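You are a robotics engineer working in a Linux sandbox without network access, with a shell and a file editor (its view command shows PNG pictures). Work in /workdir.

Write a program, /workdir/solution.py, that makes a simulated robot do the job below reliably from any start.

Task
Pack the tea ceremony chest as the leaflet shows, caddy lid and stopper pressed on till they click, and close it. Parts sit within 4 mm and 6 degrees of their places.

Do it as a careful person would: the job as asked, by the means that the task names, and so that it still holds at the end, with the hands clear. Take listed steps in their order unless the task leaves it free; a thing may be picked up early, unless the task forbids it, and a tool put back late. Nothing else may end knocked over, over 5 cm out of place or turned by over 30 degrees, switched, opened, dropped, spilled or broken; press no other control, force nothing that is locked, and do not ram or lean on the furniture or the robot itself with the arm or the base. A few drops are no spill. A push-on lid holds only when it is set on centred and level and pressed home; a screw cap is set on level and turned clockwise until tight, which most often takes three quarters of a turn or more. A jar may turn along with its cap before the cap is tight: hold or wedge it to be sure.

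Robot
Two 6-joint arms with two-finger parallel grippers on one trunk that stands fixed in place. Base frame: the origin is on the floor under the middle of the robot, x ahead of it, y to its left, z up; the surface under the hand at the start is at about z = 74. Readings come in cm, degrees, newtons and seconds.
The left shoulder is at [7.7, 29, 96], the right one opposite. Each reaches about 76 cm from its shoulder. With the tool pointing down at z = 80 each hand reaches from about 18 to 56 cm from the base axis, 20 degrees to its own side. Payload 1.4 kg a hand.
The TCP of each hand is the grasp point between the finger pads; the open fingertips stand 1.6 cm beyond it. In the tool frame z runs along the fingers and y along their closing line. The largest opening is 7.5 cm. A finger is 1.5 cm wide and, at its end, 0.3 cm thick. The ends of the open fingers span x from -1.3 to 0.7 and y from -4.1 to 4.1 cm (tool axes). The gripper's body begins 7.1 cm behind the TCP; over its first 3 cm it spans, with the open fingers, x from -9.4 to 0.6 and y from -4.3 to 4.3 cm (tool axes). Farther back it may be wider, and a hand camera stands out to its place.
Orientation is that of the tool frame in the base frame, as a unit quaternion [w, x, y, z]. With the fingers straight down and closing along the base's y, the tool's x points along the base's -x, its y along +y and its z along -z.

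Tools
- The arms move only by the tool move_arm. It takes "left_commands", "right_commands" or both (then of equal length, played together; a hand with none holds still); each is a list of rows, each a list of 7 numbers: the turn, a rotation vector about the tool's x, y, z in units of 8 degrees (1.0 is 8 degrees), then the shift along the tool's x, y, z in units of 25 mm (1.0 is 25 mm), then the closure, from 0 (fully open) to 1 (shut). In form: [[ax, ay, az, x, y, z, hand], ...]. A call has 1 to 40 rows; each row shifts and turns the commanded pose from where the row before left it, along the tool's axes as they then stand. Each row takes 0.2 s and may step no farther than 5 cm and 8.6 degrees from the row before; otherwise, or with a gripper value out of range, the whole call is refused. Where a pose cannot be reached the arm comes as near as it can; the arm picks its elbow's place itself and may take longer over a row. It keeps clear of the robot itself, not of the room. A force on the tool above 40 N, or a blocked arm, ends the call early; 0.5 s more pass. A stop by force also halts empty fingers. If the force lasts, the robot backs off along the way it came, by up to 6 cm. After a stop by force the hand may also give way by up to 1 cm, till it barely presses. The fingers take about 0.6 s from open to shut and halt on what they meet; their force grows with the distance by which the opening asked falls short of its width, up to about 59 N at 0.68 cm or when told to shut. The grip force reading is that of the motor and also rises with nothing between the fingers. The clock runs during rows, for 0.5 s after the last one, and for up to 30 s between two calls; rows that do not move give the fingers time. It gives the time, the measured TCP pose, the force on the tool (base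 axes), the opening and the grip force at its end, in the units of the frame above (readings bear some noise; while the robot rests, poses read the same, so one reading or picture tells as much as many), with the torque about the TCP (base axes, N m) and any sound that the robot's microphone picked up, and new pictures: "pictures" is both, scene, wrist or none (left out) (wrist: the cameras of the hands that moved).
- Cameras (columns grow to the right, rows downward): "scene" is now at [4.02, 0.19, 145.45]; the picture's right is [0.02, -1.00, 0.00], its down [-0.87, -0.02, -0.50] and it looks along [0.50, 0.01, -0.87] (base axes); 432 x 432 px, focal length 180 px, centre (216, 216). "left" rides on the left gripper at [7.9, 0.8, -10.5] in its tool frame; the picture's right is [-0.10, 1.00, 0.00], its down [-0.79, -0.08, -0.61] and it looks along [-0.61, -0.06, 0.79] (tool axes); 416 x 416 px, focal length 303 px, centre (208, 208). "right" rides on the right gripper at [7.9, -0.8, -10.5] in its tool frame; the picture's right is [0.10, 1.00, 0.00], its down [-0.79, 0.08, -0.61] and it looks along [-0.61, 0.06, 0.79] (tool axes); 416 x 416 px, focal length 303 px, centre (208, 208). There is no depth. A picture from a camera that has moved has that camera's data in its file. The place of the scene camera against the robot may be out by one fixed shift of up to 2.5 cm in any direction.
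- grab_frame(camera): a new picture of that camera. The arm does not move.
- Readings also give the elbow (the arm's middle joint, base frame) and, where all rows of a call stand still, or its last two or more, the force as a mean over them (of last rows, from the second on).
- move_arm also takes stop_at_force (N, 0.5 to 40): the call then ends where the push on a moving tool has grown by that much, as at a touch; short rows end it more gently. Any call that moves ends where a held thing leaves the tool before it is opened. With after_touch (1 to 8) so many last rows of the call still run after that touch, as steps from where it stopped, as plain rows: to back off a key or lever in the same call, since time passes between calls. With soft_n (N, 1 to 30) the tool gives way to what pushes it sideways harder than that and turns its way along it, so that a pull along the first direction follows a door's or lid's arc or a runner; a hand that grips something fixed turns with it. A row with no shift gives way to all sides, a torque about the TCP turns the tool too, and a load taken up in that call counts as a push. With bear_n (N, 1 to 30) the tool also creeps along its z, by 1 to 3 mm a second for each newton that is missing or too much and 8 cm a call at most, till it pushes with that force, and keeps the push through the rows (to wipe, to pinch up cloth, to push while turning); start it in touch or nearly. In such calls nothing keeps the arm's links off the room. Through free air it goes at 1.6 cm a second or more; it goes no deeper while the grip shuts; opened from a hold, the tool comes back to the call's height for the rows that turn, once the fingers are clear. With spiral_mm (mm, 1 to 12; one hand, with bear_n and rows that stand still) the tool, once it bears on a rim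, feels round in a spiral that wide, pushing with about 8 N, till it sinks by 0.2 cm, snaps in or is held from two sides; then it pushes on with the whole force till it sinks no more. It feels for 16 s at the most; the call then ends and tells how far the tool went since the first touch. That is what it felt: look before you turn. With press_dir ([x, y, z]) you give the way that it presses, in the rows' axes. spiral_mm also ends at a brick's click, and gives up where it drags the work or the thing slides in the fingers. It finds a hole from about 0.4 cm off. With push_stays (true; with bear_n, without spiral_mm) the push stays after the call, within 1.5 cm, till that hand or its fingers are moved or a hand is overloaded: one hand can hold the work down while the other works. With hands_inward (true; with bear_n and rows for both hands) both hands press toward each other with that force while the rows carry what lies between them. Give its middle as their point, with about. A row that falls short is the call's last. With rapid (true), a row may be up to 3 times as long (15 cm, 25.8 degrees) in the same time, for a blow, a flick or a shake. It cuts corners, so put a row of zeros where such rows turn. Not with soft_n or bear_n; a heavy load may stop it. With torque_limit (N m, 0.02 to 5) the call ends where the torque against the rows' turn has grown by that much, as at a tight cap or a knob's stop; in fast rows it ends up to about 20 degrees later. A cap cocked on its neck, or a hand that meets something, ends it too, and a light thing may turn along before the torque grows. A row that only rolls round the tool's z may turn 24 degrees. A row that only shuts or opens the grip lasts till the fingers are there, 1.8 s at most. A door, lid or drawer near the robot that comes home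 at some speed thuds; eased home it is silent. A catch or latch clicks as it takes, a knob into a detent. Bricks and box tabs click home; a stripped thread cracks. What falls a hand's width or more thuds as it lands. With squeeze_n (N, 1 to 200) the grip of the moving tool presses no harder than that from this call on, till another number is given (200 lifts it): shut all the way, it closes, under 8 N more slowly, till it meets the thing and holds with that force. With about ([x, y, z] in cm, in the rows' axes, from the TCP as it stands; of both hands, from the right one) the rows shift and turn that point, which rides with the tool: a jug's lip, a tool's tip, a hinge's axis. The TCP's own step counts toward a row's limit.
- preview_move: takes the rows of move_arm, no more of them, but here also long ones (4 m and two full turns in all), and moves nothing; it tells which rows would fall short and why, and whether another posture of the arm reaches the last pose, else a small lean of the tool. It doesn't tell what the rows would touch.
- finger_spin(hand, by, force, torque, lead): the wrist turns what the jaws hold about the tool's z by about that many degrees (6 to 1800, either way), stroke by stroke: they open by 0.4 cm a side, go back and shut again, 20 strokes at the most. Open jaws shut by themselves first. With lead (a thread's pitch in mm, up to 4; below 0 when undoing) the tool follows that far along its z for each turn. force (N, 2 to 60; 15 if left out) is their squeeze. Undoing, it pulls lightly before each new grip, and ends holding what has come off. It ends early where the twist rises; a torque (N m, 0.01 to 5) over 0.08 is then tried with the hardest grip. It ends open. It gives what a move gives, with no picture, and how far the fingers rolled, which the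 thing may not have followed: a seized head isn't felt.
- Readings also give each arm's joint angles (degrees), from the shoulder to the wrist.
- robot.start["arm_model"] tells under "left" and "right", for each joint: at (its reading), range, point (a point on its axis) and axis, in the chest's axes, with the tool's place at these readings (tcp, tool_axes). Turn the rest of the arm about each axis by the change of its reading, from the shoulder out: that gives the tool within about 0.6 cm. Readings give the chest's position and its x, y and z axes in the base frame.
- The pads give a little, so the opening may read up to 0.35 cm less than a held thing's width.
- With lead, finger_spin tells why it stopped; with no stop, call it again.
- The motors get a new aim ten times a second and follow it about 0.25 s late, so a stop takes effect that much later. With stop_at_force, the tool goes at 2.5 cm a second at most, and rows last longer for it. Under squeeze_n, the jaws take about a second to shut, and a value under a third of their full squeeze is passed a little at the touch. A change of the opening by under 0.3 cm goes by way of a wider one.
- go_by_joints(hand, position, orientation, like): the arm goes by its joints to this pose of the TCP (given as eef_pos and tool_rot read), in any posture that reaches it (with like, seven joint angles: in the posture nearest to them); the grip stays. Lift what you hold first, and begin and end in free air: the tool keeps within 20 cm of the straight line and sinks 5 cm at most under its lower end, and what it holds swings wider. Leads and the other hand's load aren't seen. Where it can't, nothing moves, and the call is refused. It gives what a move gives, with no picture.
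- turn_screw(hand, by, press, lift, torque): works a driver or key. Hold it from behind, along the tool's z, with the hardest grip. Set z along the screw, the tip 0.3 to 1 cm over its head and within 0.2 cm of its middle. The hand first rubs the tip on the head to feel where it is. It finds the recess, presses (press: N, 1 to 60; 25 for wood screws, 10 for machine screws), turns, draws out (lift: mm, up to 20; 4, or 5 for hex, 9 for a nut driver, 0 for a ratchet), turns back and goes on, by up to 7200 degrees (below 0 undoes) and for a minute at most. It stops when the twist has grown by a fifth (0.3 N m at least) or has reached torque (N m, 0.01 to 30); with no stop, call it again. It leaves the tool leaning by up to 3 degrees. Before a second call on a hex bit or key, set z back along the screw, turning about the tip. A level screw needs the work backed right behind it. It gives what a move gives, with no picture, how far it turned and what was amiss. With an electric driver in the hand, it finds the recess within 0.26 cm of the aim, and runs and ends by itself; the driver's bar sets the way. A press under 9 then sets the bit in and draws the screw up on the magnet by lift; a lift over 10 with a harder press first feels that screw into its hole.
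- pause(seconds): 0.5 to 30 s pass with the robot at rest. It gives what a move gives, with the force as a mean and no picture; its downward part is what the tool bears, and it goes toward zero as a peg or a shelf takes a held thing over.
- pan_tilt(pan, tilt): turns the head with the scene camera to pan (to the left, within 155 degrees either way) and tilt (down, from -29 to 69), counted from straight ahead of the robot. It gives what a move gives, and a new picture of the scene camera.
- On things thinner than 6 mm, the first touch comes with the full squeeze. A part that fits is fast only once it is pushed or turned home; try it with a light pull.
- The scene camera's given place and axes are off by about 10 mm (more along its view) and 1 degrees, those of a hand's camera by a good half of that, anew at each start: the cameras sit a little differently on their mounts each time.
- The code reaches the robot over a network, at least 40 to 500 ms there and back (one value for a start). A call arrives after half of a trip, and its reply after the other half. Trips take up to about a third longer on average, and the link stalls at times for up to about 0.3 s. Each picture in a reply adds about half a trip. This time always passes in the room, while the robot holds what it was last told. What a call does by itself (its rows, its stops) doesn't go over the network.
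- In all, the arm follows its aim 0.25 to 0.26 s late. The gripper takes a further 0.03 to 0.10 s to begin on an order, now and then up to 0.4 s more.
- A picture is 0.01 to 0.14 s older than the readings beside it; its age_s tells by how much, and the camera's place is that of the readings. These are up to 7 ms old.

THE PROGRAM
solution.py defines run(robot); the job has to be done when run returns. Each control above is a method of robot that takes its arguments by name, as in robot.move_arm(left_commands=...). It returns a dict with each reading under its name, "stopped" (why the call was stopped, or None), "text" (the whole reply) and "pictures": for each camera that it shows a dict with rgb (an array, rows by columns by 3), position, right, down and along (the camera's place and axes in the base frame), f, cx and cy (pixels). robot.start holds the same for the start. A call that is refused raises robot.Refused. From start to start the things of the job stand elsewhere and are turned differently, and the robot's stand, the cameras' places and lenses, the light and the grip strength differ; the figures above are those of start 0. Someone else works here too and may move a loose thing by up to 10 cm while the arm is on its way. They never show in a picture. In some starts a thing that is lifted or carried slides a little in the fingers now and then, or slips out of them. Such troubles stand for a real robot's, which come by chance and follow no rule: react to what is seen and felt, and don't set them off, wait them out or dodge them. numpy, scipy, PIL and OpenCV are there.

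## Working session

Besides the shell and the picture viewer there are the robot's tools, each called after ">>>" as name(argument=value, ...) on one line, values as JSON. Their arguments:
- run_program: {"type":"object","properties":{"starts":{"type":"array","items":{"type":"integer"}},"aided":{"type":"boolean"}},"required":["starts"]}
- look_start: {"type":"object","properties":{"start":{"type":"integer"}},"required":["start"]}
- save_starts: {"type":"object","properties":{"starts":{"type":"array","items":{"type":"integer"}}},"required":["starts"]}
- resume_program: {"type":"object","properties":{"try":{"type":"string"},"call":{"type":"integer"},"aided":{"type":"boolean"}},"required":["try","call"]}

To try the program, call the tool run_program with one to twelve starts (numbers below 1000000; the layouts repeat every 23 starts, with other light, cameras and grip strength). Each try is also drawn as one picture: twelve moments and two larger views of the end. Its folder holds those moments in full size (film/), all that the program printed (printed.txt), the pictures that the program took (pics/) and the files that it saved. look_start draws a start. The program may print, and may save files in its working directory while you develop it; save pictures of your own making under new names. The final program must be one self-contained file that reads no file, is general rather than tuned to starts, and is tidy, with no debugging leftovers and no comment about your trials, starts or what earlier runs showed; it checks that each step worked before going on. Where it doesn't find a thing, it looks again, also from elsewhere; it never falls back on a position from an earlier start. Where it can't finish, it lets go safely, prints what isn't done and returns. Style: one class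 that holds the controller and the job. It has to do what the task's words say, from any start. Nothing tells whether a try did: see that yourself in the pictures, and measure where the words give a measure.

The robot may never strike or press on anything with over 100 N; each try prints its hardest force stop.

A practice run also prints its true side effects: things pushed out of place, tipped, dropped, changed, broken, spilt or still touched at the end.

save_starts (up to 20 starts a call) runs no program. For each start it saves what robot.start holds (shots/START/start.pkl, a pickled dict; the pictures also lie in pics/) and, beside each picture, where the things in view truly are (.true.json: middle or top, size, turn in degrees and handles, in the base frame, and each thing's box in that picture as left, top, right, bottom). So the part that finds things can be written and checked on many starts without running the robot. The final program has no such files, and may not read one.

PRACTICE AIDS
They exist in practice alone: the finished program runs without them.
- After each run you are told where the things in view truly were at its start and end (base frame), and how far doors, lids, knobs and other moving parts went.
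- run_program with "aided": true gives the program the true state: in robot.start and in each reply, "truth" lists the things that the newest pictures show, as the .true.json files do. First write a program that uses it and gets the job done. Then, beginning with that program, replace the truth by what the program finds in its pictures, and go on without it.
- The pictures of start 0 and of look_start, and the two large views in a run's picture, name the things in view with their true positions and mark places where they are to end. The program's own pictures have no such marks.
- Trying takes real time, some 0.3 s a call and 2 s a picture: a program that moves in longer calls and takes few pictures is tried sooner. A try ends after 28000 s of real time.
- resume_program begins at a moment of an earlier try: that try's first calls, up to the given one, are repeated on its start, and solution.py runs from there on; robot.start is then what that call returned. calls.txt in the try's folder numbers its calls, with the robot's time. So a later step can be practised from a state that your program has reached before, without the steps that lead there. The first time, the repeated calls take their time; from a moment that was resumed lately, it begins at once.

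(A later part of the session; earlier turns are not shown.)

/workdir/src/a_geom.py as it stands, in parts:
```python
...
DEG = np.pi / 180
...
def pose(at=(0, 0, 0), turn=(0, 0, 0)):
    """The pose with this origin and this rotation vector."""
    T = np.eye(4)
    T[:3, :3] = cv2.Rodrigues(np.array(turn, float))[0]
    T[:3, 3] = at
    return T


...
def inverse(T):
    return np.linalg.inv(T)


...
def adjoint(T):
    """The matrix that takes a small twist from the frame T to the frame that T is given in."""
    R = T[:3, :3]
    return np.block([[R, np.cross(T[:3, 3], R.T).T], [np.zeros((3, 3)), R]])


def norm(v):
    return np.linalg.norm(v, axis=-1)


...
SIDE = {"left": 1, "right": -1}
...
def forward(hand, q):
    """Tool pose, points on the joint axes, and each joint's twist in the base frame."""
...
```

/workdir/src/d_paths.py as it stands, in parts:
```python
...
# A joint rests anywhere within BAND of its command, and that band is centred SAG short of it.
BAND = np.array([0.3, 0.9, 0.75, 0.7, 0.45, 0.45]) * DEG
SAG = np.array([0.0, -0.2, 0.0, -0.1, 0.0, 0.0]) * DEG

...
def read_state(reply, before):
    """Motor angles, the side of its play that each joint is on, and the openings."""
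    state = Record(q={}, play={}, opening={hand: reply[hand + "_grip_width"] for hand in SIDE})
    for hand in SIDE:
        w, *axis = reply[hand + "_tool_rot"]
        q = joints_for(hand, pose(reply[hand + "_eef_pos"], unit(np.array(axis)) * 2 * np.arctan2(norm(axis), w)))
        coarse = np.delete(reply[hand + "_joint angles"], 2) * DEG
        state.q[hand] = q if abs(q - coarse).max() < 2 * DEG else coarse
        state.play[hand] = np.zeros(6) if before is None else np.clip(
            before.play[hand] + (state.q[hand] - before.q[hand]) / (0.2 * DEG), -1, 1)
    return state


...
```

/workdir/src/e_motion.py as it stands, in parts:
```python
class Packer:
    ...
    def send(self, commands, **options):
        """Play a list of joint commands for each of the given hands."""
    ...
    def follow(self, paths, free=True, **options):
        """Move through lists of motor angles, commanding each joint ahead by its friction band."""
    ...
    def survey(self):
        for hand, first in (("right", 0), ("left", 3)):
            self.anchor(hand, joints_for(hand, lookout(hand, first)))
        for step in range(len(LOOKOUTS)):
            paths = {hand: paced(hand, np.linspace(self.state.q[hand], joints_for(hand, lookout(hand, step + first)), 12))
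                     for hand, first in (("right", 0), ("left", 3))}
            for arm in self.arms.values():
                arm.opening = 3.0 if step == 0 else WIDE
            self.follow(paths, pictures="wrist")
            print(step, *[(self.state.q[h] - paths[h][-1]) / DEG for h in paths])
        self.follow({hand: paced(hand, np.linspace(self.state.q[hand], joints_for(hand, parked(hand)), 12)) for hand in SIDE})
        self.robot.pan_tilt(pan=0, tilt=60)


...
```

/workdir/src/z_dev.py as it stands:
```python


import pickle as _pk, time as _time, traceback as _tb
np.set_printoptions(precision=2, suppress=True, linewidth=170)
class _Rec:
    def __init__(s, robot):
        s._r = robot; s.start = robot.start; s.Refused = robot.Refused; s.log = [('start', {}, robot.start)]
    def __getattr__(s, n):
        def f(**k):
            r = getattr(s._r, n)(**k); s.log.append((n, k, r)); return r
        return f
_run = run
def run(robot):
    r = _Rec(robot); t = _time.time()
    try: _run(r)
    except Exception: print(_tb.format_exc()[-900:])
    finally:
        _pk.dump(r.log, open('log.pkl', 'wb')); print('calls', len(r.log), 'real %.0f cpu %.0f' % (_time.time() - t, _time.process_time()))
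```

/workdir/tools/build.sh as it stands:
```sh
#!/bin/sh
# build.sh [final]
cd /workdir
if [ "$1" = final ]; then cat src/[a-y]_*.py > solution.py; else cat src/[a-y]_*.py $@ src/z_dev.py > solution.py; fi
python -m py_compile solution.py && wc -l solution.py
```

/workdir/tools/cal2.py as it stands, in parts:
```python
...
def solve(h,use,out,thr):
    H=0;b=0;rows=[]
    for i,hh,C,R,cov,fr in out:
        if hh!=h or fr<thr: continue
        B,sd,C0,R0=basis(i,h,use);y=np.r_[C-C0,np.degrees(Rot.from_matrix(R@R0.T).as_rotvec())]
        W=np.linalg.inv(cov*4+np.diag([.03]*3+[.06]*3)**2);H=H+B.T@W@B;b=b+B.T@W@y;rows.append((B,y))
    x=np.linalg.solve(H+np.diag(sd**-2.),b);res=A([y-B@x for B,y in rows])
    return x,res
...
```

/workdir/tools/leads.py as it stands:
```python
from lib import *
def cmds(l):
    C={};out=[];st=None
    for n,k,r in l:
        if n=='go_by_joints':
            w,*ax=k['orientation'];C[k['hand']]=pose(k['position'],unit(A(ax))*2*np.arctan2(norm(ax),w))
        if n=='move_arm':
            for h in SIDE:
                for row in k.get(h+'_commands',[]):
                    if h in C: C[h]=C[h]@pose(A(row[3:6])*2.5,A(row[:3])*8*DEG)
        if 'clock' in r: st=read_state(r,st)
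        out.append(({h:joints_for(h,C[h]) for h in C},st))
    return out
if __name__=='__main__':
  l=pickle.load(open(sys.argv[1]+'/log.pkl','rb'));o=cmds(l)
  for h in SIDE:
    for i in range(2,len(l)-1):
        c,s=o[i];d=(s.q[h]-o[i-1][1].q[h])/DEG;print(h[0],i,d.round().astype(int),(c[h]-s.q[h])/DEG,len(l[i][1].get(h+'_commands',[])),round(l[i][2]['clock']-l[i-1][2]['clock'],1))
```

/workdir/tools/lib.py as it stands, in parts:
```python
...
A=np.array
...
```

```bash
cd /workdir/tools; python - <<'E' | sed 's/  */ /g'
from leads import *
l=pickle.load(open('../runs/013_start2/log.pkl','rb'));o=cmds(l);h='right'
for i in list(range(4,34))+list(range(63,69)):
    c,s=o[i];c0,s0=o[i-1];print(i,'dc',(c[h]-c0[h])/DEG,'dq',(s.q[h]-s0.q[h])/DEG,'L',(c[h]-s.q[h])/DEG,[l[i][2][k] for k in l[i][2] if 'reach' in k] or '')
E
```

```text
4 dc [ 1. -0.97 -0.62 0.57 0.1 -0.49] dq [ 0.75 -0.09 0.07 -0.06 -0.13 -0.11] L [ 0.26 -0.03 -0.21 0.08 0.13 0.15] 
5 dc [ 0.04 0. -0. -0. 0. 0. ] dq [-0.01 -0.01 0.03 -0.03 -0. -0.01] L [ 0.32 -0.03 -0.24 0.11 0.13 0.17] 
6 dc [ 0.04 0. 0. -0. 0. 0. ] dq [ 0.01 0.01 -0.02 0.01 0. 0.01] L [ 0.34 -0.04 -0.22 0.1 0.13 0.15] 
7 dc [ 0.04 0. -0. 0. 0. 0. ] dq [ 0.08 0.01 -0.01 0. 0.03 0.08] L [ 0.3 -0.04 -0.21 0.1 0.1 0.07] 
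8 dc [ 0.04 -0. 0. -0. 0. 0. ] dq [ 0. -0.01 -0.02 0.02 0. 0. ] L [ 0.34 -0.04 -0.2 0.08 0.1 0.07] 
9 dc [ 0.04 0. -0. 0. 0. 0. ] dq [ 0.08 0.08 -0.11 0.04 0.01 -0.03] L [ 0.3 -0.11 -0.09 0.04 0.1 0.11] 
10 dc [ 0.04 0. -0. -0. 0. 0. ] dq [ 0.01 0.01 -0.02 0.01 0. 0.01] L [ 0.33 -0.13 -0.07 0.03 0.09 0.1 ] 
11 dc [ 0.04 -0. 0. -0. 0. 0. ] dq [ 0.1 0. -0. -0. 0.03 0.1 ] L [ 0.27 -0.13 -0.07 0.04 0.06 -0. ] 
12 dc [ 0.04 0. -0. 0. 0. 0. ] dq [ 0.03 0.05 -0.13 0.15 -0.15 -0.09] L [ 0.28 -0.18 0.07 -0.11 0.21 0.09] 
13 dc [-1.98 1.68 1.92 -2.49 0.35 0.54] dq [-1.34 0.72 1.58 -1.98 0.49 0.34] L [-0.36 0.78 0.41 -0.62 0.08 0.29] 
14 dc [-0. 0.03 0.06 -0.08 -0. -0. ] dq [-0.01 0.02 0.26 -0.28 -0. -0.01] L [-0.35 0.79 0.21 -0.43 0.08 0.3 ] 
15 dc [ 0. 0.03 0.06 -0.08 0. 0. ] dq [ 0. 0.01 0.01 -0.02 0. 0. ] L [-0.35 0.81 0.25 -0.49 0.08 0.3 ] 
16 dc [ 0. 0.03 0.06 -0.08 0. 0. ] dq [-0.01 0.16 -0.05 -0.11 -0. -0.01] L [-0.33 0.67 0.36 -0.46 0.08 0.31] 
17 dc [ 0. 0.03 0.06 -0.08 0. 0. ] dq [ 0.04 0.03 0. -0.03 0.01 0.04] L [-0.38 0.67 0.41 -0.51 0.07 0.27] 
18 dc [-0. 0.03 0.06 -0.08 0. -0. ] dq [-0. -0.02 0.06 -0.03 -0. -0. ] L [-0.37 0.72 0.41 -0.56 0.07 0.27] 
19 dc [ 0. 0.03 0.06 -0.08 0. 0. ] dq [-0.05 0.08 0.07 -0.15 -0.01 -0.05] L [-0.33 0.66 0.4 -0.49 0.09 0.32] 
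20 dc [-0. 0.03 0.06 -0.08 -0. -0. ] dq [ 0.01 -0.02 0.03 -0.01 0. 0.01] L [-0.33 0.7 0.43 -0.57 0.08 0.31] 
21 dc [ 0. 0.03 0.06 -0.08 0. 0. ] dq [ 0.02 0.05 -0.03 -0.02 0. 0.02] L [-0.35 0.68 0.52 -0.63 0.08 0.29] 
22 dc [-2.02 0.37 0.33 0.28 4.05 13.84] dq [-2.04 0.5 0.59 -0.32 3.72 13.79] L [-0.33 0.55 0.26 -0.03 0.42 0.35] 
23 dc [ 0.58 -1.92 -1.48 -0.67 0.2 -0.45] dq [ 0.24 -0.16 -0.56 -0.45 0.24 0.02] L [ 0. -1.22 -0.66 -0.25 0.37 -0.12] 
24 dc [-0.64 -0.08 1.47 1.48 -0.92 -0.43] dq [-0.35 -0.48 0.36 0.44 -0.21 -0.18] L [-0.28 -0.82 0.45 0.79 -0.34 -0.37] 
25 dc [ 0.56 1.97 -0.64 -1.27 0.93 0.92] dq [ 0.15 0.2 0.52 -0.31 0.14 0.14] L [ 0.13 0.95 -0.71 -0.17 0.45 0.4 ] 
26 dc [ 3.3 4.72 -15.52 11.37 -7.04 -21.11] dq [ 3.08 4.82 -15.38 10.54 -6.2 -20.38] L [ 0.35 0.85 -0.85 0.66 -0.39 -0.33] 
27 dc [ 0.22 -0.89 -0.05 -1.26 0.42 0.87] dq [ 0.41 -0.12 -0.52 -0.3 0.2 0.36] L [ 0.15 0.08 -0.38 -0.3 -0.17 0.18] 
28 dc [-0.65 0.87 1.46 1.13 -0.42 -0.91] dq [-0.19 0.08 0.58 0.59 -0.37 -0.49] L [-0.31 0.88 0.5 0.24 -0.22 -0.24] 
29 dc [-0.01 0.02 -1.2 -1.3 0.9 0.83] dq [-0.14 0.24 -0.13 -0.63 0.37 0.29] L [-0.17 0.66 -0.57 -0.44 0.31 0.29] 
30 dc [ 2.38 -4.87 2.8 3.06 7.71 25.63] dq [ 2.01 -3.15 1.99 2.41 7.47 25.48] L [ 0.2 -1.05 0.24 0.21 0.54 0.45] 
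31 dc [-0.48 -0.09 -1.24 -1.05 0.16 0.13] dq [-0.25 -0.02 -0.58 -0.35 0.2 0.23] L [-0.03 -1.12 -0.42 -0.49 0.5 0.35] 
32 dc [ 0.53 -0.07 1.16 0.91 -0.84 -0.77] dq [ 0.32 -0.23 0.18 0.07 0.04 -0.03] L [ 0.19 -0.97 0.56 0.35 -0.38 -0.39] 
33 dc [-0.45 1.84 0.09 0.01 -0.09 -0.07] dq [-0.22 0.01 0.21 0.11 -0.12 -0.3 ] L [-0.04 0.86 0.44 0.26 -0.34 -0.16] 
63 dc [ -0.53 35.16 11.8 -45.11 -1.13 -0.91] dq [-0.24 6.13 3.75 -8.78 -0.28 -0.04] L [ -0.54 28.91 8.35 -36.81 -0.8 -0.67] ["row 2 (row 2: the arm would meet the robot's body; short by 0.7 cm and 0.0 degrees)"]
64 dc [ -0.53 41.68 -1.68 -39.55 -0.78 -0.67] dq [ 0.01 -0.01 0.03 -0.02 0. 0. ] L [ -1.07 70.6 6.63 -76.34 -1.59 -1.34] ["row 1 (row 1: the arm would meet the robot's body; short by 0.9 cm and 0.0 degrees)"]
65 dc [ -0.51 32.77 -13.07 -19.24 -0.76 -0.66] dq [ 0.1 0.14 -0.14 0.17 0.16 0.04] L [ -1.68 103.23 -6.29 -95.75 -2.51 -2.05] ["row 1 (row 1: the arm would meet the robot's body; short by 0.8 cm and 0.0 degrees)"]
66 dc [0. 0. 0. 0. 0. 0.] dq [0. 0. 0. 0. 0. 0.] L [ -1.68 103.23 -6.29 -95.75 -2.51 -2.05] 
67 dc [ 1.21 25.58 -14.94 -11.89 0.95 1.23] dq [ 0.01 -0.04 0.02 0.02 0. 0. ] L [ -0.47 128.84 -21.25 -107.67 -1.57 -0.82] ["row 1 (row 1: the arm would meet the robot's body; short by 4.3 cm and 0.0 degrees)"]
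68 dc [ 1.68 4.15 7.55 -12.87 1.33 1.52] dq [ 1.07 -17.27 0.87 15.78 0.4 0.85] L [ 0.14 150.26 -14.56 -136.31 -0.64 -0.15] 
```

```bash
cd /workdir/tools; cat > stiff2.py <<'E'
from leads import *
D=[]
for f,lim in (('013_start2',62),('011_start100',16),('012_start101',16)):
  l=pickle.load(open(f'../runs/{f}/log.pkl','rb'));o=cmds(l)
  for h in SIDE:
    for i in range(3,lim):
        if h+'_commands' not in l[i][1]: continue
        r=l[i][2];c,s=o[i];q=s.q[h];T,P,J=forward(h,q);Jv=(J[:3]+np.cross(J[3:].T,T[:3,3]).T)/100
        D.append((f,i,Jv,J[3:],c[h]-q,A(r.get(h+'_mean force',r[h+'_wrist_force'])),A(r[h+'_moment']),q-o[i-1][1].q[h]))
        if f[2]=='3' and 22<=i<30: print(i,r[h+'_joint angles'],q/DEG-np.delete(r[h+'_joint angles'],2))
for nm,fn in (('pinv',lambda Jv,Jw:np.linalg.pinv(Jv.T)),('first3',lambda Jv,Jw:np.c_[inverse(Jv[:,:3].T),np.zeros((3,3))]),('full',lambda Jv,Jw:inverse(np.vstack([Jv,Jw]).T)[:3])):
  for sel in (lambda d:norm(d[5])<5,lambda d:d[0][2]=='3' and d[1]>44):
    X=np.vstack([-fn(d[2],d[3])*d[4] for d in D if sel(d)]);Y=np.concatenate([d[5] for d in D if sel(d)]);k=np.linalg.lstsq(X,Y,rcond=None)[0];print(nm,k,Y.std().round(2),(Y-X@k).std().round(2))
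for d in D:
    if d[0][2]=='3' and d[1]>44: print(d[1],-d[2].T@d[5]-d[3].T@d[6],d[4]/DEG,d[7]/DEG)
E
python stiff2.py | sed 's/  */ /g'
```

```text
22 [30.8, 26.5, 0.0, 96.3, 40.8, 93.3, 10.8] [-0.02 -0.03 -0.09 0.16 -0.03 -0.04]
23 [31.0, 26.3, 0.0, 95.7, 40.4, 93.5, 10.7] [ 0.03 0.01 -0.04 0.11 0.01 0.08]
24 [30.7, 25.8, 0.0, 96.1, 40.9, 93.2, 10.7] [-0.03 0.03 -0.08 0.05 0.11 -0.1 ]
25 [30.8, 26.1, 0.0, 96.4, 40.8, 93.5, 10.7] [ 0.02 -0.07 0.14 -0.16 -0.06 0.04]
26 [33.9, 30.8, 0.0, 81.2, 51.2, 87.3, -9.7] [ 0. 0.04 -0.05 -0.03 -0.06 0.06]
27 [34.3, 30.7, 0.0, 80.7, 50.8, 87.4, -9.3] [ 0.02 0.02 -0.07 0.08 0.04 0.02]
28 [34.1, 30.8, 0.0, 81.1, 51.5, 87.1, -9.7] [ 0.03 -0. 0.11 -0.03 -0.03 -0.06]
29 [34.0, 31.1, 0.0, 81.0, 50.9, 87.4, -9.4] [-0.02 -0.06 0.08 -0.06 0.04 -0.07]
pinv [ 31.68 31.75 106.87 26.03 -16.07 -81.18] 1.68 1.25
pinv [ 99.52 51.59 138.09 38.49 7.82 -317.18] 3.87 0.94
first3 [24.45 17.9 22.32 0. 0. 0. ] 1.68 1.42
first3 [87.36 58.32 38.27 0. 0. 0. ] 3.87 1.34
full [23.75 21.32 7.28 0.89 25.48 -0.28] 1.68 1.39
full [ 5.32 53.69 26.24 20.88 45.71 -5.61] 3.87 1.25
45 [-0.21 -0.48 -1.66 -1.35 0.04 0.02] [ 0.13 0.52 -0.25 0.04 -0.27 0.17] [ 0.12 0.65 -0.31 0.33 -0.29 0.26]
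46 [-0.02 0.34 0.07 -0.14 -0.02 0.01] [ 0.03 0.3 0.56 -0.74 0.05 -0.15] [-0.08 0.02 -0.1 -0.57 0.18 -0.07]
47 [-0.03 1.28 0.8 0.05 0.02 0.01] [ 0.02 0.85 0.65 -0.8 0.1 -0.16] [ 0.01 0.27 0.11 -0.96 -0.04 0.01]
48 [-0.18 2.14 0.76 -0.47 0.04 -0.04] [ 0.04 1.63 0.83 -1.76 0.1 -0.14] [-0.02 0.07 -0.03 -0.04 -0. -0.02]
49 [ 0.03 3.07 1.01 -0.75 -0. 0.02] [ 0.04 2.47 0.99 -2.76 0.1 -0.13] [-0. 0.03 -0.06 0.03 -0. -0. ]
50 [ 0.03 3.81 1.02 -1.15 -0. -0.01] [ 0.06 3.32 1.02 -3.64 0.1 -0.12] [-0.02 0.04 0.03 -0.07 -0. -0.02]
51 [-0.22 -0.95 -1.26 -0.68 0.14 -0.01] [ 0.01 -0.79 -1.1 1. 0.53 -0.26] [ 0.2 -5.96 -2.17 8.57 0.12 -0.27]
52 [ 0.58 -0.18 -0.94 -0.72 -0.21 0.16] [ 0.23 0.98 -0.88 1.05 0.54 0.68] [ 7.78 -10.67 19.67 -10.88 34.34 87.49]
53 [ 0.08 0.75 0.88 0.36 -0.16 0.01] [ 0.15 1.03 0.19 -0.29 0.04 0.53] [ 0.13 6.14 2.14 -7.68 0.04 0.41]
54 [ 0.01 0.2 -0.39 -0.44 -0.11 0.1 ] [-0.1 1.17 -0.38 -0.23 -0.26 0.51] [-0.13 0.03 0.13 -0.15 -0.16 0.04]
55 [ 0.05 0.14 -0.31 -0.35 -0.09 0.11] [ 0.02 0.81 0.18 -0.67 0.08 -0.01] [ 0.06 0.27 -0.11 -0.41 0.03 -0.01]
56 [-0.09 1.75 0.78 -0.1 -0.12 -0.02] [ 0.02 1.32 0.28 -1.23 0.02 -0.16] [ 0. 0.46 0.05 -0.57 0.05 0.15]
57 [-0.08 2.33 0.54 -0.58 -0.23 0.11] [-0. 2.14 0.59 -2.5 -0.02 -0.05] [ 0.02 0.17 -0.2 0.17 0.04 -0.11]
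58 [-0.01 3.11 0.2 -1.15 -0.42 0.18] [-0.05 3.05 0.53 -3.38 -0.46 -0.13] [ 0.05 0.1 0.13 -0.2 0.44 0.08]
59 [-0.21 4.39 0.49 -1.38 -0.53 0.14] [-0.25 3.92 0.55 -4.36 -1.16 -0.21] [ 0.19 0.16 0.01 -0.07 0.7 0.07]
60 [ 0.22 -1.15 -1.63 -0.78 0.04 0.11] [-0.22 -0.73 -0.98 0.74 -0.43 -0.22] [-0.16 -7. -2.37 9.74 -1.02 -0.25]
61 [-0.52 -0.59 -0.39 -0. 0.15 -0.07] [-0.3 -0.48 -0.95 0.86 -0.65 -0.51] [ -15.58 -46.98 45.35 -36.84 -59.5 -114.52]
```

```bash
cd /workdir; python - <<'E'
s=open('src/d_paths.py').read()
a=s.index('        w, *axis = reply');b=s.index('        state.play[hand]')
s=s[:a]+'''        q = np.delete(reply[hand + "_joint angles"], 2) * DEG
        tool, _, twists = forward(hand, q)
        lever = (adjoint(pose(-tool[:3, 3])) @ twists)[:3]
        finer = np.linalg.solve(lever @ lever.T + 60 * np.eye(3), reply[hand + "_eef_pos"] - tool[:3, 3])
        state.q[hand] = q + lever.T @ finer
'''+s[b:]
open('src/d_paths.py','w').write(s)
E
cd tools; python - <<'E' | sed 's/  */ /g'
from leads import *
l=pickle.load(open('../runs/013_start2/log.pkl','rb'));o=cmds(l);h='right'
E=A([r[h+'_eef_pos']-forward(h,np.delete(r[h+'_joint angles'],2)*DEG)[0][:3,3] for n,k,r in l if 'clock' in r]);print(E.mean(0)*10,E.std(0)*10)
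for i in list(range(4,42)):
    c,s=o[i];c0,s0=o[i-1];print(i,'dc',(c[h]-c0[h])[:4]/DEG,'dq',(s.q[h]-s0.q[h])[:4]/DEG,'L',(c[h]-s.q[h])/DEG,l[i][2][h+'_eef_pos'] if i<22 else '')
h='left'
for i in (1,2,3,5,10,20,40,60): c,s=o[i];print((c[h]-s.q[h])/DEG,l[i][2][h+'_eef_pos'],l[i][2]['chest position'])
E
```

```text
[-0.01 0.01 0.03] [0.26 0.22 0.23]
4 dc [ 1. -0.97 -0.62 0.57] dq [ 0.74 -0.02 -0.04 0.06] L [ 0.3 -0.12 -0.07 -0.06 0.2 0.12] [39.62, -7.46, 89.2]
5 dc [ 0.04 0. -0. -0. ] dq [-0.01 0.01 0.01 0. ] L [ 0.35 -0.13 -0.08 -0.06 0.19 0.13] [39.62, -7.47, 89.19]
6 dc [ 0.04 0. 0. -0. ] dq [ 0.01 0. -0.01 -0.01] L [ 0.38 -0.13 -0.08 -0.05 0.2 0.12] [39.62, -7.46, 89.19]
7 dc [ 0.04 0. -0. 0. ] dq [ 0.09 0. -0. -0. ] L [ 0.33 -0.13 -0.07 -0.05 0.19 0.13] [39.59, -7.41, 89.19]
8 dc [ 0.04 -0. 0. -0. ] dq [-0. -0.01 -0. 0.01] L [ 0.37 -0.12 -0.07 -0.05 0.19 0.13] [39.59, -7.41, 89.2]
9 dc [ 0.04 0. -0. 0. ] dq [ 0.11 0.02 -0.03 -0.04] L [ 0.3 -0.14 -0.04 -0.01 0.09 0.13] [39.59, -7.35, 89.2]
10 dc [ 0.04 0. -0. -0. ] dq [ 0.01 0. -0.01 -0.01] L [ 0.33 -0.15 -0.03 -0. 0.1 0.12] [39.59, -7.34, 89.2]
11 dc [ 0.04 -0. 0. -0. ] dq [ 0.1 0. -0. -0. ] L [ 0.27 -0.15 -0.03 -0. 0.1 0.12] [39.55, -7.28, 89.2]
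12 dc [ 0.04 0. -0. 0. ] dq [ 0.05 -0.02 -0.01 0.01] L [ 0.26 -0.12 -0.03 -0.01 0.18 0.13] [39.52, -7.23, 89.22]
13 dc [-1.98 1.68 1.92 -2.49] dq [-1.33 0.66 1.68 -2.1 ] L [-0.38 0.9 0.21 -0.41 0.02 0.27] [40.01, -8.18, 88.09]
14 dc [-0. 0.03 0.06 -0.08] dq [-0.05 0.16 0.02 -0.01] L [-0.33 0.76 0.25 -0.48 0.14 0.37] [39.99, -8.2, 87.97]
15 dc [ 0. 0.03 0.06 -0.08] dq [-0.01 0.01 0. -0.01] L [-0.32 0.78 0.3 -0.55 0.14 0.27] [39.99, -8.2, 87.96]
16 dc [ 0. 0.03 0.06 -0.08] dq [-0. 0.16 -0.04 -0.12] L [-0.32 0.64 0.4 -0.52 0.13 0.37] [40.04, -8.18, 87.88]
17 dc [ 0. 0.03 0.06 -0.08] dq [ 0.03 0.03 -0. -0.02] L [-0.35 0.64 0.46 -0.58 0.15 0.27] [40.03, -8.15, 87.86]
18 dc [-0. 0.03 0.06 -0.08] dq [-0. 0. 0.01 0.01] L [-0.34 0.66 0.51 -0.67 0.14 0.27] [40.02, -8.16, 87.85]
19 dc [ 0. 0.03 0.06 -0.08] dq [-0.04 0.04 0.14 -0.24] L [-0.3 0.64 0.43 -0.52 0.13 0.27] [40.05, -8.18, 87.77]
20 dc [-0. 0.03 0.06 -0.08] dq [ 0.01 -0.03 0.03 -0.01] L [-0.31 0.69 0.45 -0.59 0.13 0.27] [40.04, -8.18, 87.77]
21 dc [ 0. 0.03 0.06 -0.08] dq [ 0.05 -0.01 0.07 -0.13] L [-0.36 0.72 0.44 -0.54 0.05 0.26] [40.05, -8.16, 87.75]
22 dc [-2.02 0.37 0.33 0.28] dq [-2.04 0.5 0.6 -0.34] L [-0.34 0.6 0.17 0.07 0.39 0.31] 
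23 dc [ 0.58 -1.92 -1.48 -0.67] dq [ 0.23 -0.14 -0.58 -0.42] L [ 0.01 -1.18 -0.73 -0.18 0.4 -0.04] 
24 dc [-0.64 -0.08 1.47 1.48] dq [-0.39 -0.48 0.36 0.45] L [-0.24 -0.78 0.39 0.85 -0.26 -0.47] 
25 dc [ 0.56 1.97 -0.64 -1.27] dq [ 0.21 0.32 0.32 -0.09] L [ 0.11 0.86 -0.57 -0.32 0.41 0.44] 
26 dc [ 3.3 4.72 -15.52 11.37] dq [ 3.09 4.72 -15.22 10.37] L [ 0.32 0.86 -0.87 0.68 -0.44 -0.27] 
27 dc [ 0.22 -0.89 -0.05 -1.26] dq [ 0.38 -0.15 -0.48 -0.35] L [ 0.16 0.12 -0.45 -0.23 -0.13 0.2 ] 
28 dc [-0.65 0.87 1.46 1.13] dq [-0.18 0.15 0.45 0.72] L [-0.31 0.84 0.56 0.18 -0.24 -0.31] 
29 dc [-0.01 0.02 -1.2 -1.3 ] dq [-0.16 0.25 -0.14 -0.61] L [-0.16 0.62 -0.5 -0.51 0.34 0.22] 
30 dc [ 2.38 -4.87 2.8 3.06] dq [ 2.01 -3.22 2.1 2.31] L [ 0.21 -1.03 0.21 0.24 0.55 0.36] 
31 dc [-0.48 -0.09 -1.24 -1.05] dq [-0.25 0. -0.62 -0.32] L [-0.02 -1.13 -0.42 -0.49 0.53 0.38] 
32 dc [ 0.53 -0.07 1.16 0.91] dq [ 0.27 -0.24 0.19 0.06] L [ 0.24 -0.96 0.55 0.36 -0.22 -0.29] 
33 dc [-0.45 1.84 0.09 0.01] dq [-0.19 0.03 0.19 0.14] L [-0.02 0.85 0.45 0.24 -0.3 -0.26] 
34 dc [-7.87 -4.63 5.52 -4.36] dq [-7.6 -2.95 5.93 -3.9 ] L [-0.29 -0.83 0.04 -0.22 -0.58 -0.62] 
35 dc [-0.21 1.82 -1.16 0.99] dq [-0.15 0.07 -0.13 0.19] L [-0.35 0.92 -0.99 0.58 -0.65 -0.46] 
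36 dc [-0.06 -0.86 -0.19 0.05] dq [-0.19 -0.01 -0.61 0.39] L [-0.22 0.06 -0.57 0.24 -0.5 0.31] 
37 dc [ 0.53 0.86 1.08 -0.85] dq [ 0.18 -0. 0.26 -0.44] L [ 0.13 0.93 0.25 -0.18 0.41 0.31] 
38 dc [ 3.52 4.58 -1.65 -3.73] dq [ 3.51 4.65 -0.61 -3.54] L [ 0.14 0.86 -0.79 -0.37 -0.76 -0.55] 
39 dc [-0.22 -1.74 -0.12 -0.1 ] dq [-0.04 -0.02 -0.44 -0.13] L [-0.03 -0.87 -0.46 -0.34 -0.63 -0.37] 
40 dc [ 0.2 -0.02 1.09 0.76] dq [ 0.06 -0. 0.04 0.24] L [ 0.11 -0.88 0.58 0.17 0.27 0.51] 
41 dc [-0.42 1.76 0.14 -0.75] dq [-0.24 0.05 0.47 -0.2 ] L [-0.08 0.82 0.25 -0.39 -0.54 0.39] 
[-0.06 -0.64 0.55 -0.34 -0.42 -0.29] [17.39, 54.6, 95.96] [0.0, -0.01, 96.0]
[-0.08 -0.65 0.53 -0.34 -0.51 -0.3 ] [17.37, 54.6, 95.95] [0.0, 0.0, 96.0]
[-0.09 -0.65 0.53 -0.35 -0.5 -0.3 ] [17.38, 54.59, 95.95] [0.0, -0.01, 96.0]
[-0.1 -0.66 0.52 -0.35 -0.5 -0.3 ] [17.38, 54.58, 95.94] [0.0, -0.01, 96.0]
[-0.09 -0.62 0.47 -0.34 -0.5 -0.3 ] [17.37, 54.57, 95.94] [0.0, -0.01, 96.0]
[-0.07 -0.6 0.4 -0.32 -0.42 -0.3 ] [17.37, 54.54, 95.91] [0.0, -0.01, 96.0]
[-0.07 -0.46 0.21 -0.25 -0.42 -0.2 ] [17.34, 54.49, 95.89] [0.0, -0.01, 96.0]
[ 0.03 -0.4 0.11 -0.22 -0.32 -0.2 ] [17.31, 54.47, 95.87] [0.0, -0.01, 96.0]
```

```bash
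cd /workdir; python - <<'E'
s=open('src/d_paths.py').read()
s=s.replace("BAND = np.array([0.3, 0.9, 0.75, 0.7, 0.45, 0.45])","BAND = np.array([0.25, 0.75, 0.45, 0.45, 0.35, 0.35])").replace("[0.0, -0.2, 0.0, -0.1, 0.0, 0.0]","[0.0, -0.15, 0.0, -0.05, 0.0, 0.0]")
open('src/d_paths.py','w').write(s)
s=open('src/e_motion.py').read()
s=s.replace('''            self.follow(paths, pictures="wrist")
            print(step, *[(self.state.q[h] - paths[h][-1]) / DEG for h in paths])
''','''            self.follow(paths, False)
            self.send({h: [self.arms[h].command] for h in SIDE}, pictures="wrist")
''')
open('src/e_motion.py','w').write(s)
E
tools/build.sh
```

```text
639 solution.py
```

>>> run_program(starts=[102,104,107], aided=true)

```text
start 102: the program ran to its end; ended at 50 s after 28 calls; force stops 0; side effects: none; picture: runs/014_start102/film.png
truly, at the start (base frame, cm): tea chest middle [53.0, 12.3, 79.3], turned -90.0 degrees; matcha bowl middle [51.4, -7.2, 77.8], turned -90.0 degrees; purple pad middle [72.0, -14.5, 74.4], turned -63.0 degrees; red caddy middle [28.8, -28.3, 76.2], turned -18.0 degrees; black tube middle [36.7, -12.5, 77.5], turned 132.0 degrees; bamboo whisk middle [56.0, -24.4, 78.4], turned 6.0 degrees; blue sweets jar middle [63.6, -15.4, 76.5], turned -162.0 degrees; pink holder middle [40.8, 28.2, 77.0], turned -90.0 degrees; linen roll middle [48.8, -27.5, 77.0], turned -90.0 degrees; upper tier middle [52.8, 37.5, 76.6], turned -90.0 degrees; scoop case middle [41.3, 48.4, 75.8], turned 84.0 degrees; folded hand fan middle [27.6, 35.3, 75.8], turned -78.0 degrees; chest lid middle [35.0, 12.2, 76.3], turned -90.0 degrees; caddy lid middle [46.0, -33.1, 75.0], turned 20.0 degrees; straw stopper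 middle [59.8, -2.0, 76.1], turned -51.0 degrees; green work board middle [44.5, 12.3, 74.9], turned -90.0 degrees
truly, at the end (base frame, cm): tea chest middle [53.0, 12.3, 79.3], turned -90.0 degrees; matcha bowl middle [51.4, -7.2, 77.8], turned -90.0 degrees; purple pad middle [72.0, -14.5, 74.4], turned -63.0 degrees; red caddy middle [28.8, -28.3, 76.2], turned -18.0 degrees; black tube middle [36.7, -12.5, 77.5], turned 132.0 degrees; bamboo whisk middle [56.0, -24.4, 78.4], turned 6.0 degrees; blue sweets jar middle [63.6, -15.4, 76.5], turned -162.0 degrees; pink holder middle [40.8, 28.2, 77.0], turned -90.0 degrees; linen roll middle [48.8, -27.5, 77.0], turned -90.0 degrees; upper tier middle [52.8, 37.5, 76.6], turned -90.0 degrees; scoop case middle [41.3, 48.4, 75.8], turned 84.0 degrees; folded hand fan middle [27.6, 35.3, 75.8], turned -78.0 degrees; chest lid middle [35.0, 12.2, 76.3], turned -90.0 degrees; caddy lid middle [46.0, -33.1, 75.0], turned 20.0 degrees
calls 29 real 72 cpu 1

start 104: the program ran to its end; ended at 0 s after 1 calls; force stops 0; side effects: none; picture: runs/014_start104/film.png
truly, at the start (base frame, cm): tea chest middle [57.6, -13.8, 79.3], turned -91.0 degrees; matcha bowl middle [55.4, -33.3, 77.8], turned -91.0 degrees; purple pad middle [59.8, -46.9, 75.4], turned -14.0 degrees; red caddy middle [43.2, -31.7, 76.6], turned 175.0 degrees; black tube middle [70.4, -50.3, 76.0], turned -99.0 degrees; bamboo whisk middle [39.9, -56.9, 75.2], turned 164.0 degrees; blue sweets jar middle [47.6, -56.2, 76.5], turned 46.0 degrees; pink holder middle [31.4, 19.5, 76.0], turned -116.0 degrees; linen roll middle [34.9, -32.2, 78.0], turned 55.0 degrees; upper tier middle [58.3, 11.3, 76.6], turned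 -91.0 degrees; scoop case middle [46.6, 8.9, 75.8], turned -98.0 degrees; folded hand fan middle [38.3, 12.7, 75.8], turned -91.0 degrees; chest lid middle [39.6, -13.4, 76.3], turned -91.0 degrees; caddy lid middle [47.4, -44.0, 76.0], turned 125.0 degrees; straw stopper middle [35.2, -51.5, 75.1], turned 29.0 degrees; green work board middle [49.1, -13.6, 74.9], turned -91.0 degrees
truly, at the end (base frame, cm): tea chest middle [57.6, -13.8, 79.3], turned -91.0 degrees; matcha bowl middle [55.4, -33.3, 77.8], turned -91.0 degrees; purple pad middle [59.8, -46.9, 75.4], turned -14.0 degrees; red caddy middle [43.2, -31.7, 76.6], turned 175.0 degrees; black tube middle [70.4, -50.3, 76.0], turned -99.0 degrees; bamboo whisk middle [39.9, -56.9, 75.2], turned 164.0 degrees; blue sweets jar middle [47.6, -56.2, 76.5], turned 46.0 degrees; pink holder middle [31.4, 19.5, 76.0], turned -116.0 degrees; linen roll middle [34.9, -32.2, 78.0], turned 55.0 degrees; upper tier middle [58.3, 11.3, 76.6], turned -91.0 degrees; scoop case middle [46.6, 8.9, 75.8], turned -98.0 degrees; folded hand fan middle [38.3, 12.7, 75.8], turned -91.0 degrees; chest lid middle [39.6, -13.4, 76.3], turned -91.0 degrees; caddy lid middle [47.4, -44.0, 76.0], turned 125.0 degrees; straw stopper middle [35.2, -51.5, 75.1], turned 29.0 degrees; green work board middle [49.1, -13.6, 74.9], turned -91.0 degrees
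 608, in survey
    self.anchor(hand, joints_for(hand, lookout(hand, first)))
    ~~~~~~~~~~~^^^^^^^^^^^^^^^^^^^^^^^^^^^^^^^^^^^^^^^^^^^^^^
  File "solution.py", line 562, in anchor
    self.note(self.robot.go_by_joints(hand=hand, position=T[:3, 3].tolist(), orientation=quaternion.tolist(),
              ~~~~~~~~~~~~~~~~~~~~~~~^^^^^^^^^^^^^^^^^^^^^^^^^^^^^^^^^^^^^^^^^^^^^^^^^^^^^^^^^^^^^^^^^^^^^^^^
                                      like=np.insert(q / DEG, 2, 0).tolist()))
                                      ^^^^^^^^^^^^^^^^^^^^^^^^^^^^^^^^^^^^^^^
  File "solution.py", line 631, in f
    r = getattr(s._r, n)(**k); s.log.append((n, k, r)); return r
           ~~~~~~~~~~~~^^
Refused: it found no way there; nothing moved

calls 1 real 0 cpu 0

start 107: the program ran to its end; ended at 56 s after 28 calls; force stops 0; side effects: none; picture: runs/014_start107/film.png
truly, at the start (base frame, cm): tea chest middle [58.0, 7.0, 79.3], turned -90.0 degrees; matcha bowl middle [56.3, -12.5, 77.8], turned -90.0 degrees; purple pad middle [54.6, -34.1, 74.4], turned -154.0 degrees; red caddy middle [46.6, -17.6, 76.6], turned 65.0 degrees; black tube middle [34.7, -32.5, 76.9], turned -46.0 degrees; bamboo whisk middle [72.7, -26.3, 75.2], turned 98.0 degrees; blue sweets jar middle [47.4, -34.3, 75.9], turned -180.0 degrees; pink holder middle [38.3, 21.5, 77.0], turned -16.0 degrees; linen roll middle [63.4, -18.1, 78.0], turned 83.0 degrees; upper tier middle [58.0, 32.2, 76.6], turned -90.0 degrees; scoop case middle [46.1, 44.3, 75.8], turned -94.0 degrees; folded hand fan middle [38.0, 33.0, 75.8], turned -90.0 degrees; chest lid middle [40.0, 7.0, 76.3], turned -90.0 degrees; caddy lid middle [31.7, -16.4, 75.8], turned -164.0 degrees; straw stopper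 middle [38.9, -20.6, 76.1], turned -94.0 degrees; green work board middle [49.5, 7.0, 74.9], turned -90.0 degrees
truly, at the end (base frame, cm): tea chest middle [58.0, 7.0, 79.3], turned -90.0 degrees; matcha bowl middle [56.3, -12.5, 77.8], turned -90.0 degrees; purple pad middle [54.6, -34.1, 74.4], turned -154.0 degrees; red caddy middle [46.6, -17.6, 76.6], turned 65.0 degrees; black tube middle [34.7, -32.5, 76.9], turned -46.0 degrees; bamboo whisk middle [72.7, -26.3, 75.2], turned 98.0 degrees; blue sweets jar middle [47.4, -34.3, 75.9], turned -180.0 degrees; pink holder middle [38.3, 21.5, 77.0], turned -16.0 degrees; linen roll middle [63.4, -18.1, 78.0], turned 83.0 degrees; upper tier middle [58.0, 32.2, 76.6], turned -90.0 degrees; scoop case middle [46.1, 44.3, 75.8], turned -94.0 degrees; folded hand fan middle [38.0, 33.0, 75.8], turned -90.0 degrees; chest lid middle [40.0, 7.0, 76.3], turned -90.0 degrees; caddy lid middle [31.7, -16.4, 75.8], turned -164.0 degrees
calls 29 real 77 cpu 1
```

```bash
cd /workdir/tools; ls ../runs | tail -3; python - <<'E' | sed 's/  */ /g'
from leads import *
for f in glob.glob('../runs/*start10[24]'):
  l=pickle.load(open(f+'/log.pkl','rb'));o=cmds(l)
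  for h in ['right']:
    for i in range(5,len(l)-2,2):
        c,s=o[i];d=(s.q[h]-o[i-1][1].q[h])/DEG;print(h[0],i,d.round().astype(int),(c[h]-s.q[h])/DEG,(c[h]-o[i+1][1].q[h])/DEG)
E
```

```text
014_start102
014_start104
014_start107
r 5 [ 15 -23 34 -6 0 1] [ 0.37 -0.94 0.61 -0.65 0.44 -0.15] [ 0.36 -0.94 0.61 -0.66 0.44 -0.15]
r 7 [-45 -7 7 -1 1 -1] [-0.61 -0.53 0.2 -0.27 -0.28 0.16] [-0.59 -0.49 0.18 -0.33 -0.29 0.16]
r 9 [-42 5 -5 0 0 1] [-0.74 0.52 -0.49 0.29 -0.66 0.25] [-0.74 0.52 -0.49 0.29 -0.66 0.25]
r 11 [ 13 37 -53 4 -1 0] [ 0.28 0.51 -0. 0.23 -0.06 -0.5 ] [ 0.3 0.57 -0.03 0.13 -0.03 -0.5 ]
r 13 [24 2 -3 1 0 -1] [ 0.38 0.5 -0.1 -0.14 0.54 -0.25] [ 0.38 0.51 -0.09 -0.15 0.54 -0.25]
r 15 [24 1 -1 -3 0 1] [ 0.35 0.06 0.05 -0.07 0.45 -0.4 ] [ 0.35 0.06 0.04 -0.08 0.45 -0.4 ]
r 17 [16 1 -3 -3 0 0] [ 0.33 0.09 1.21 -0.64 0.36 -0.45] [ 0.34 0.06 1.19 -0.65 0.35 -0.45]
r 19 [-23 -6 14 10 -11 -74] [-0.07 -0.75 -0.33 0.84 -0.38 -0.15] [-0.07 -0.74 -0.34 0.83 -0.38 -0.15]
r 21 [-36 1 -2 3 1 -9] [-0.28 0.44 -0.57 0.21 0.52 -0.18] [-0.28 0.46 -0.57 0.2 0.52 -0.18]
r 23 [ 1 -34 48 -13 0 -4] [ 0.41 -0.43 -0.26 -0.3 0.36 -0.35] [ 0.41 -0.44 -0.26 -0.29 0.36 -0.35]
r 25 [ 43 13 -16 2 25 172] [ 0.15 0.58 -0.76 0.55 0.59 0.47] [ 0.14 0.58 -0.77 0.53 0.59 0.47]
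```

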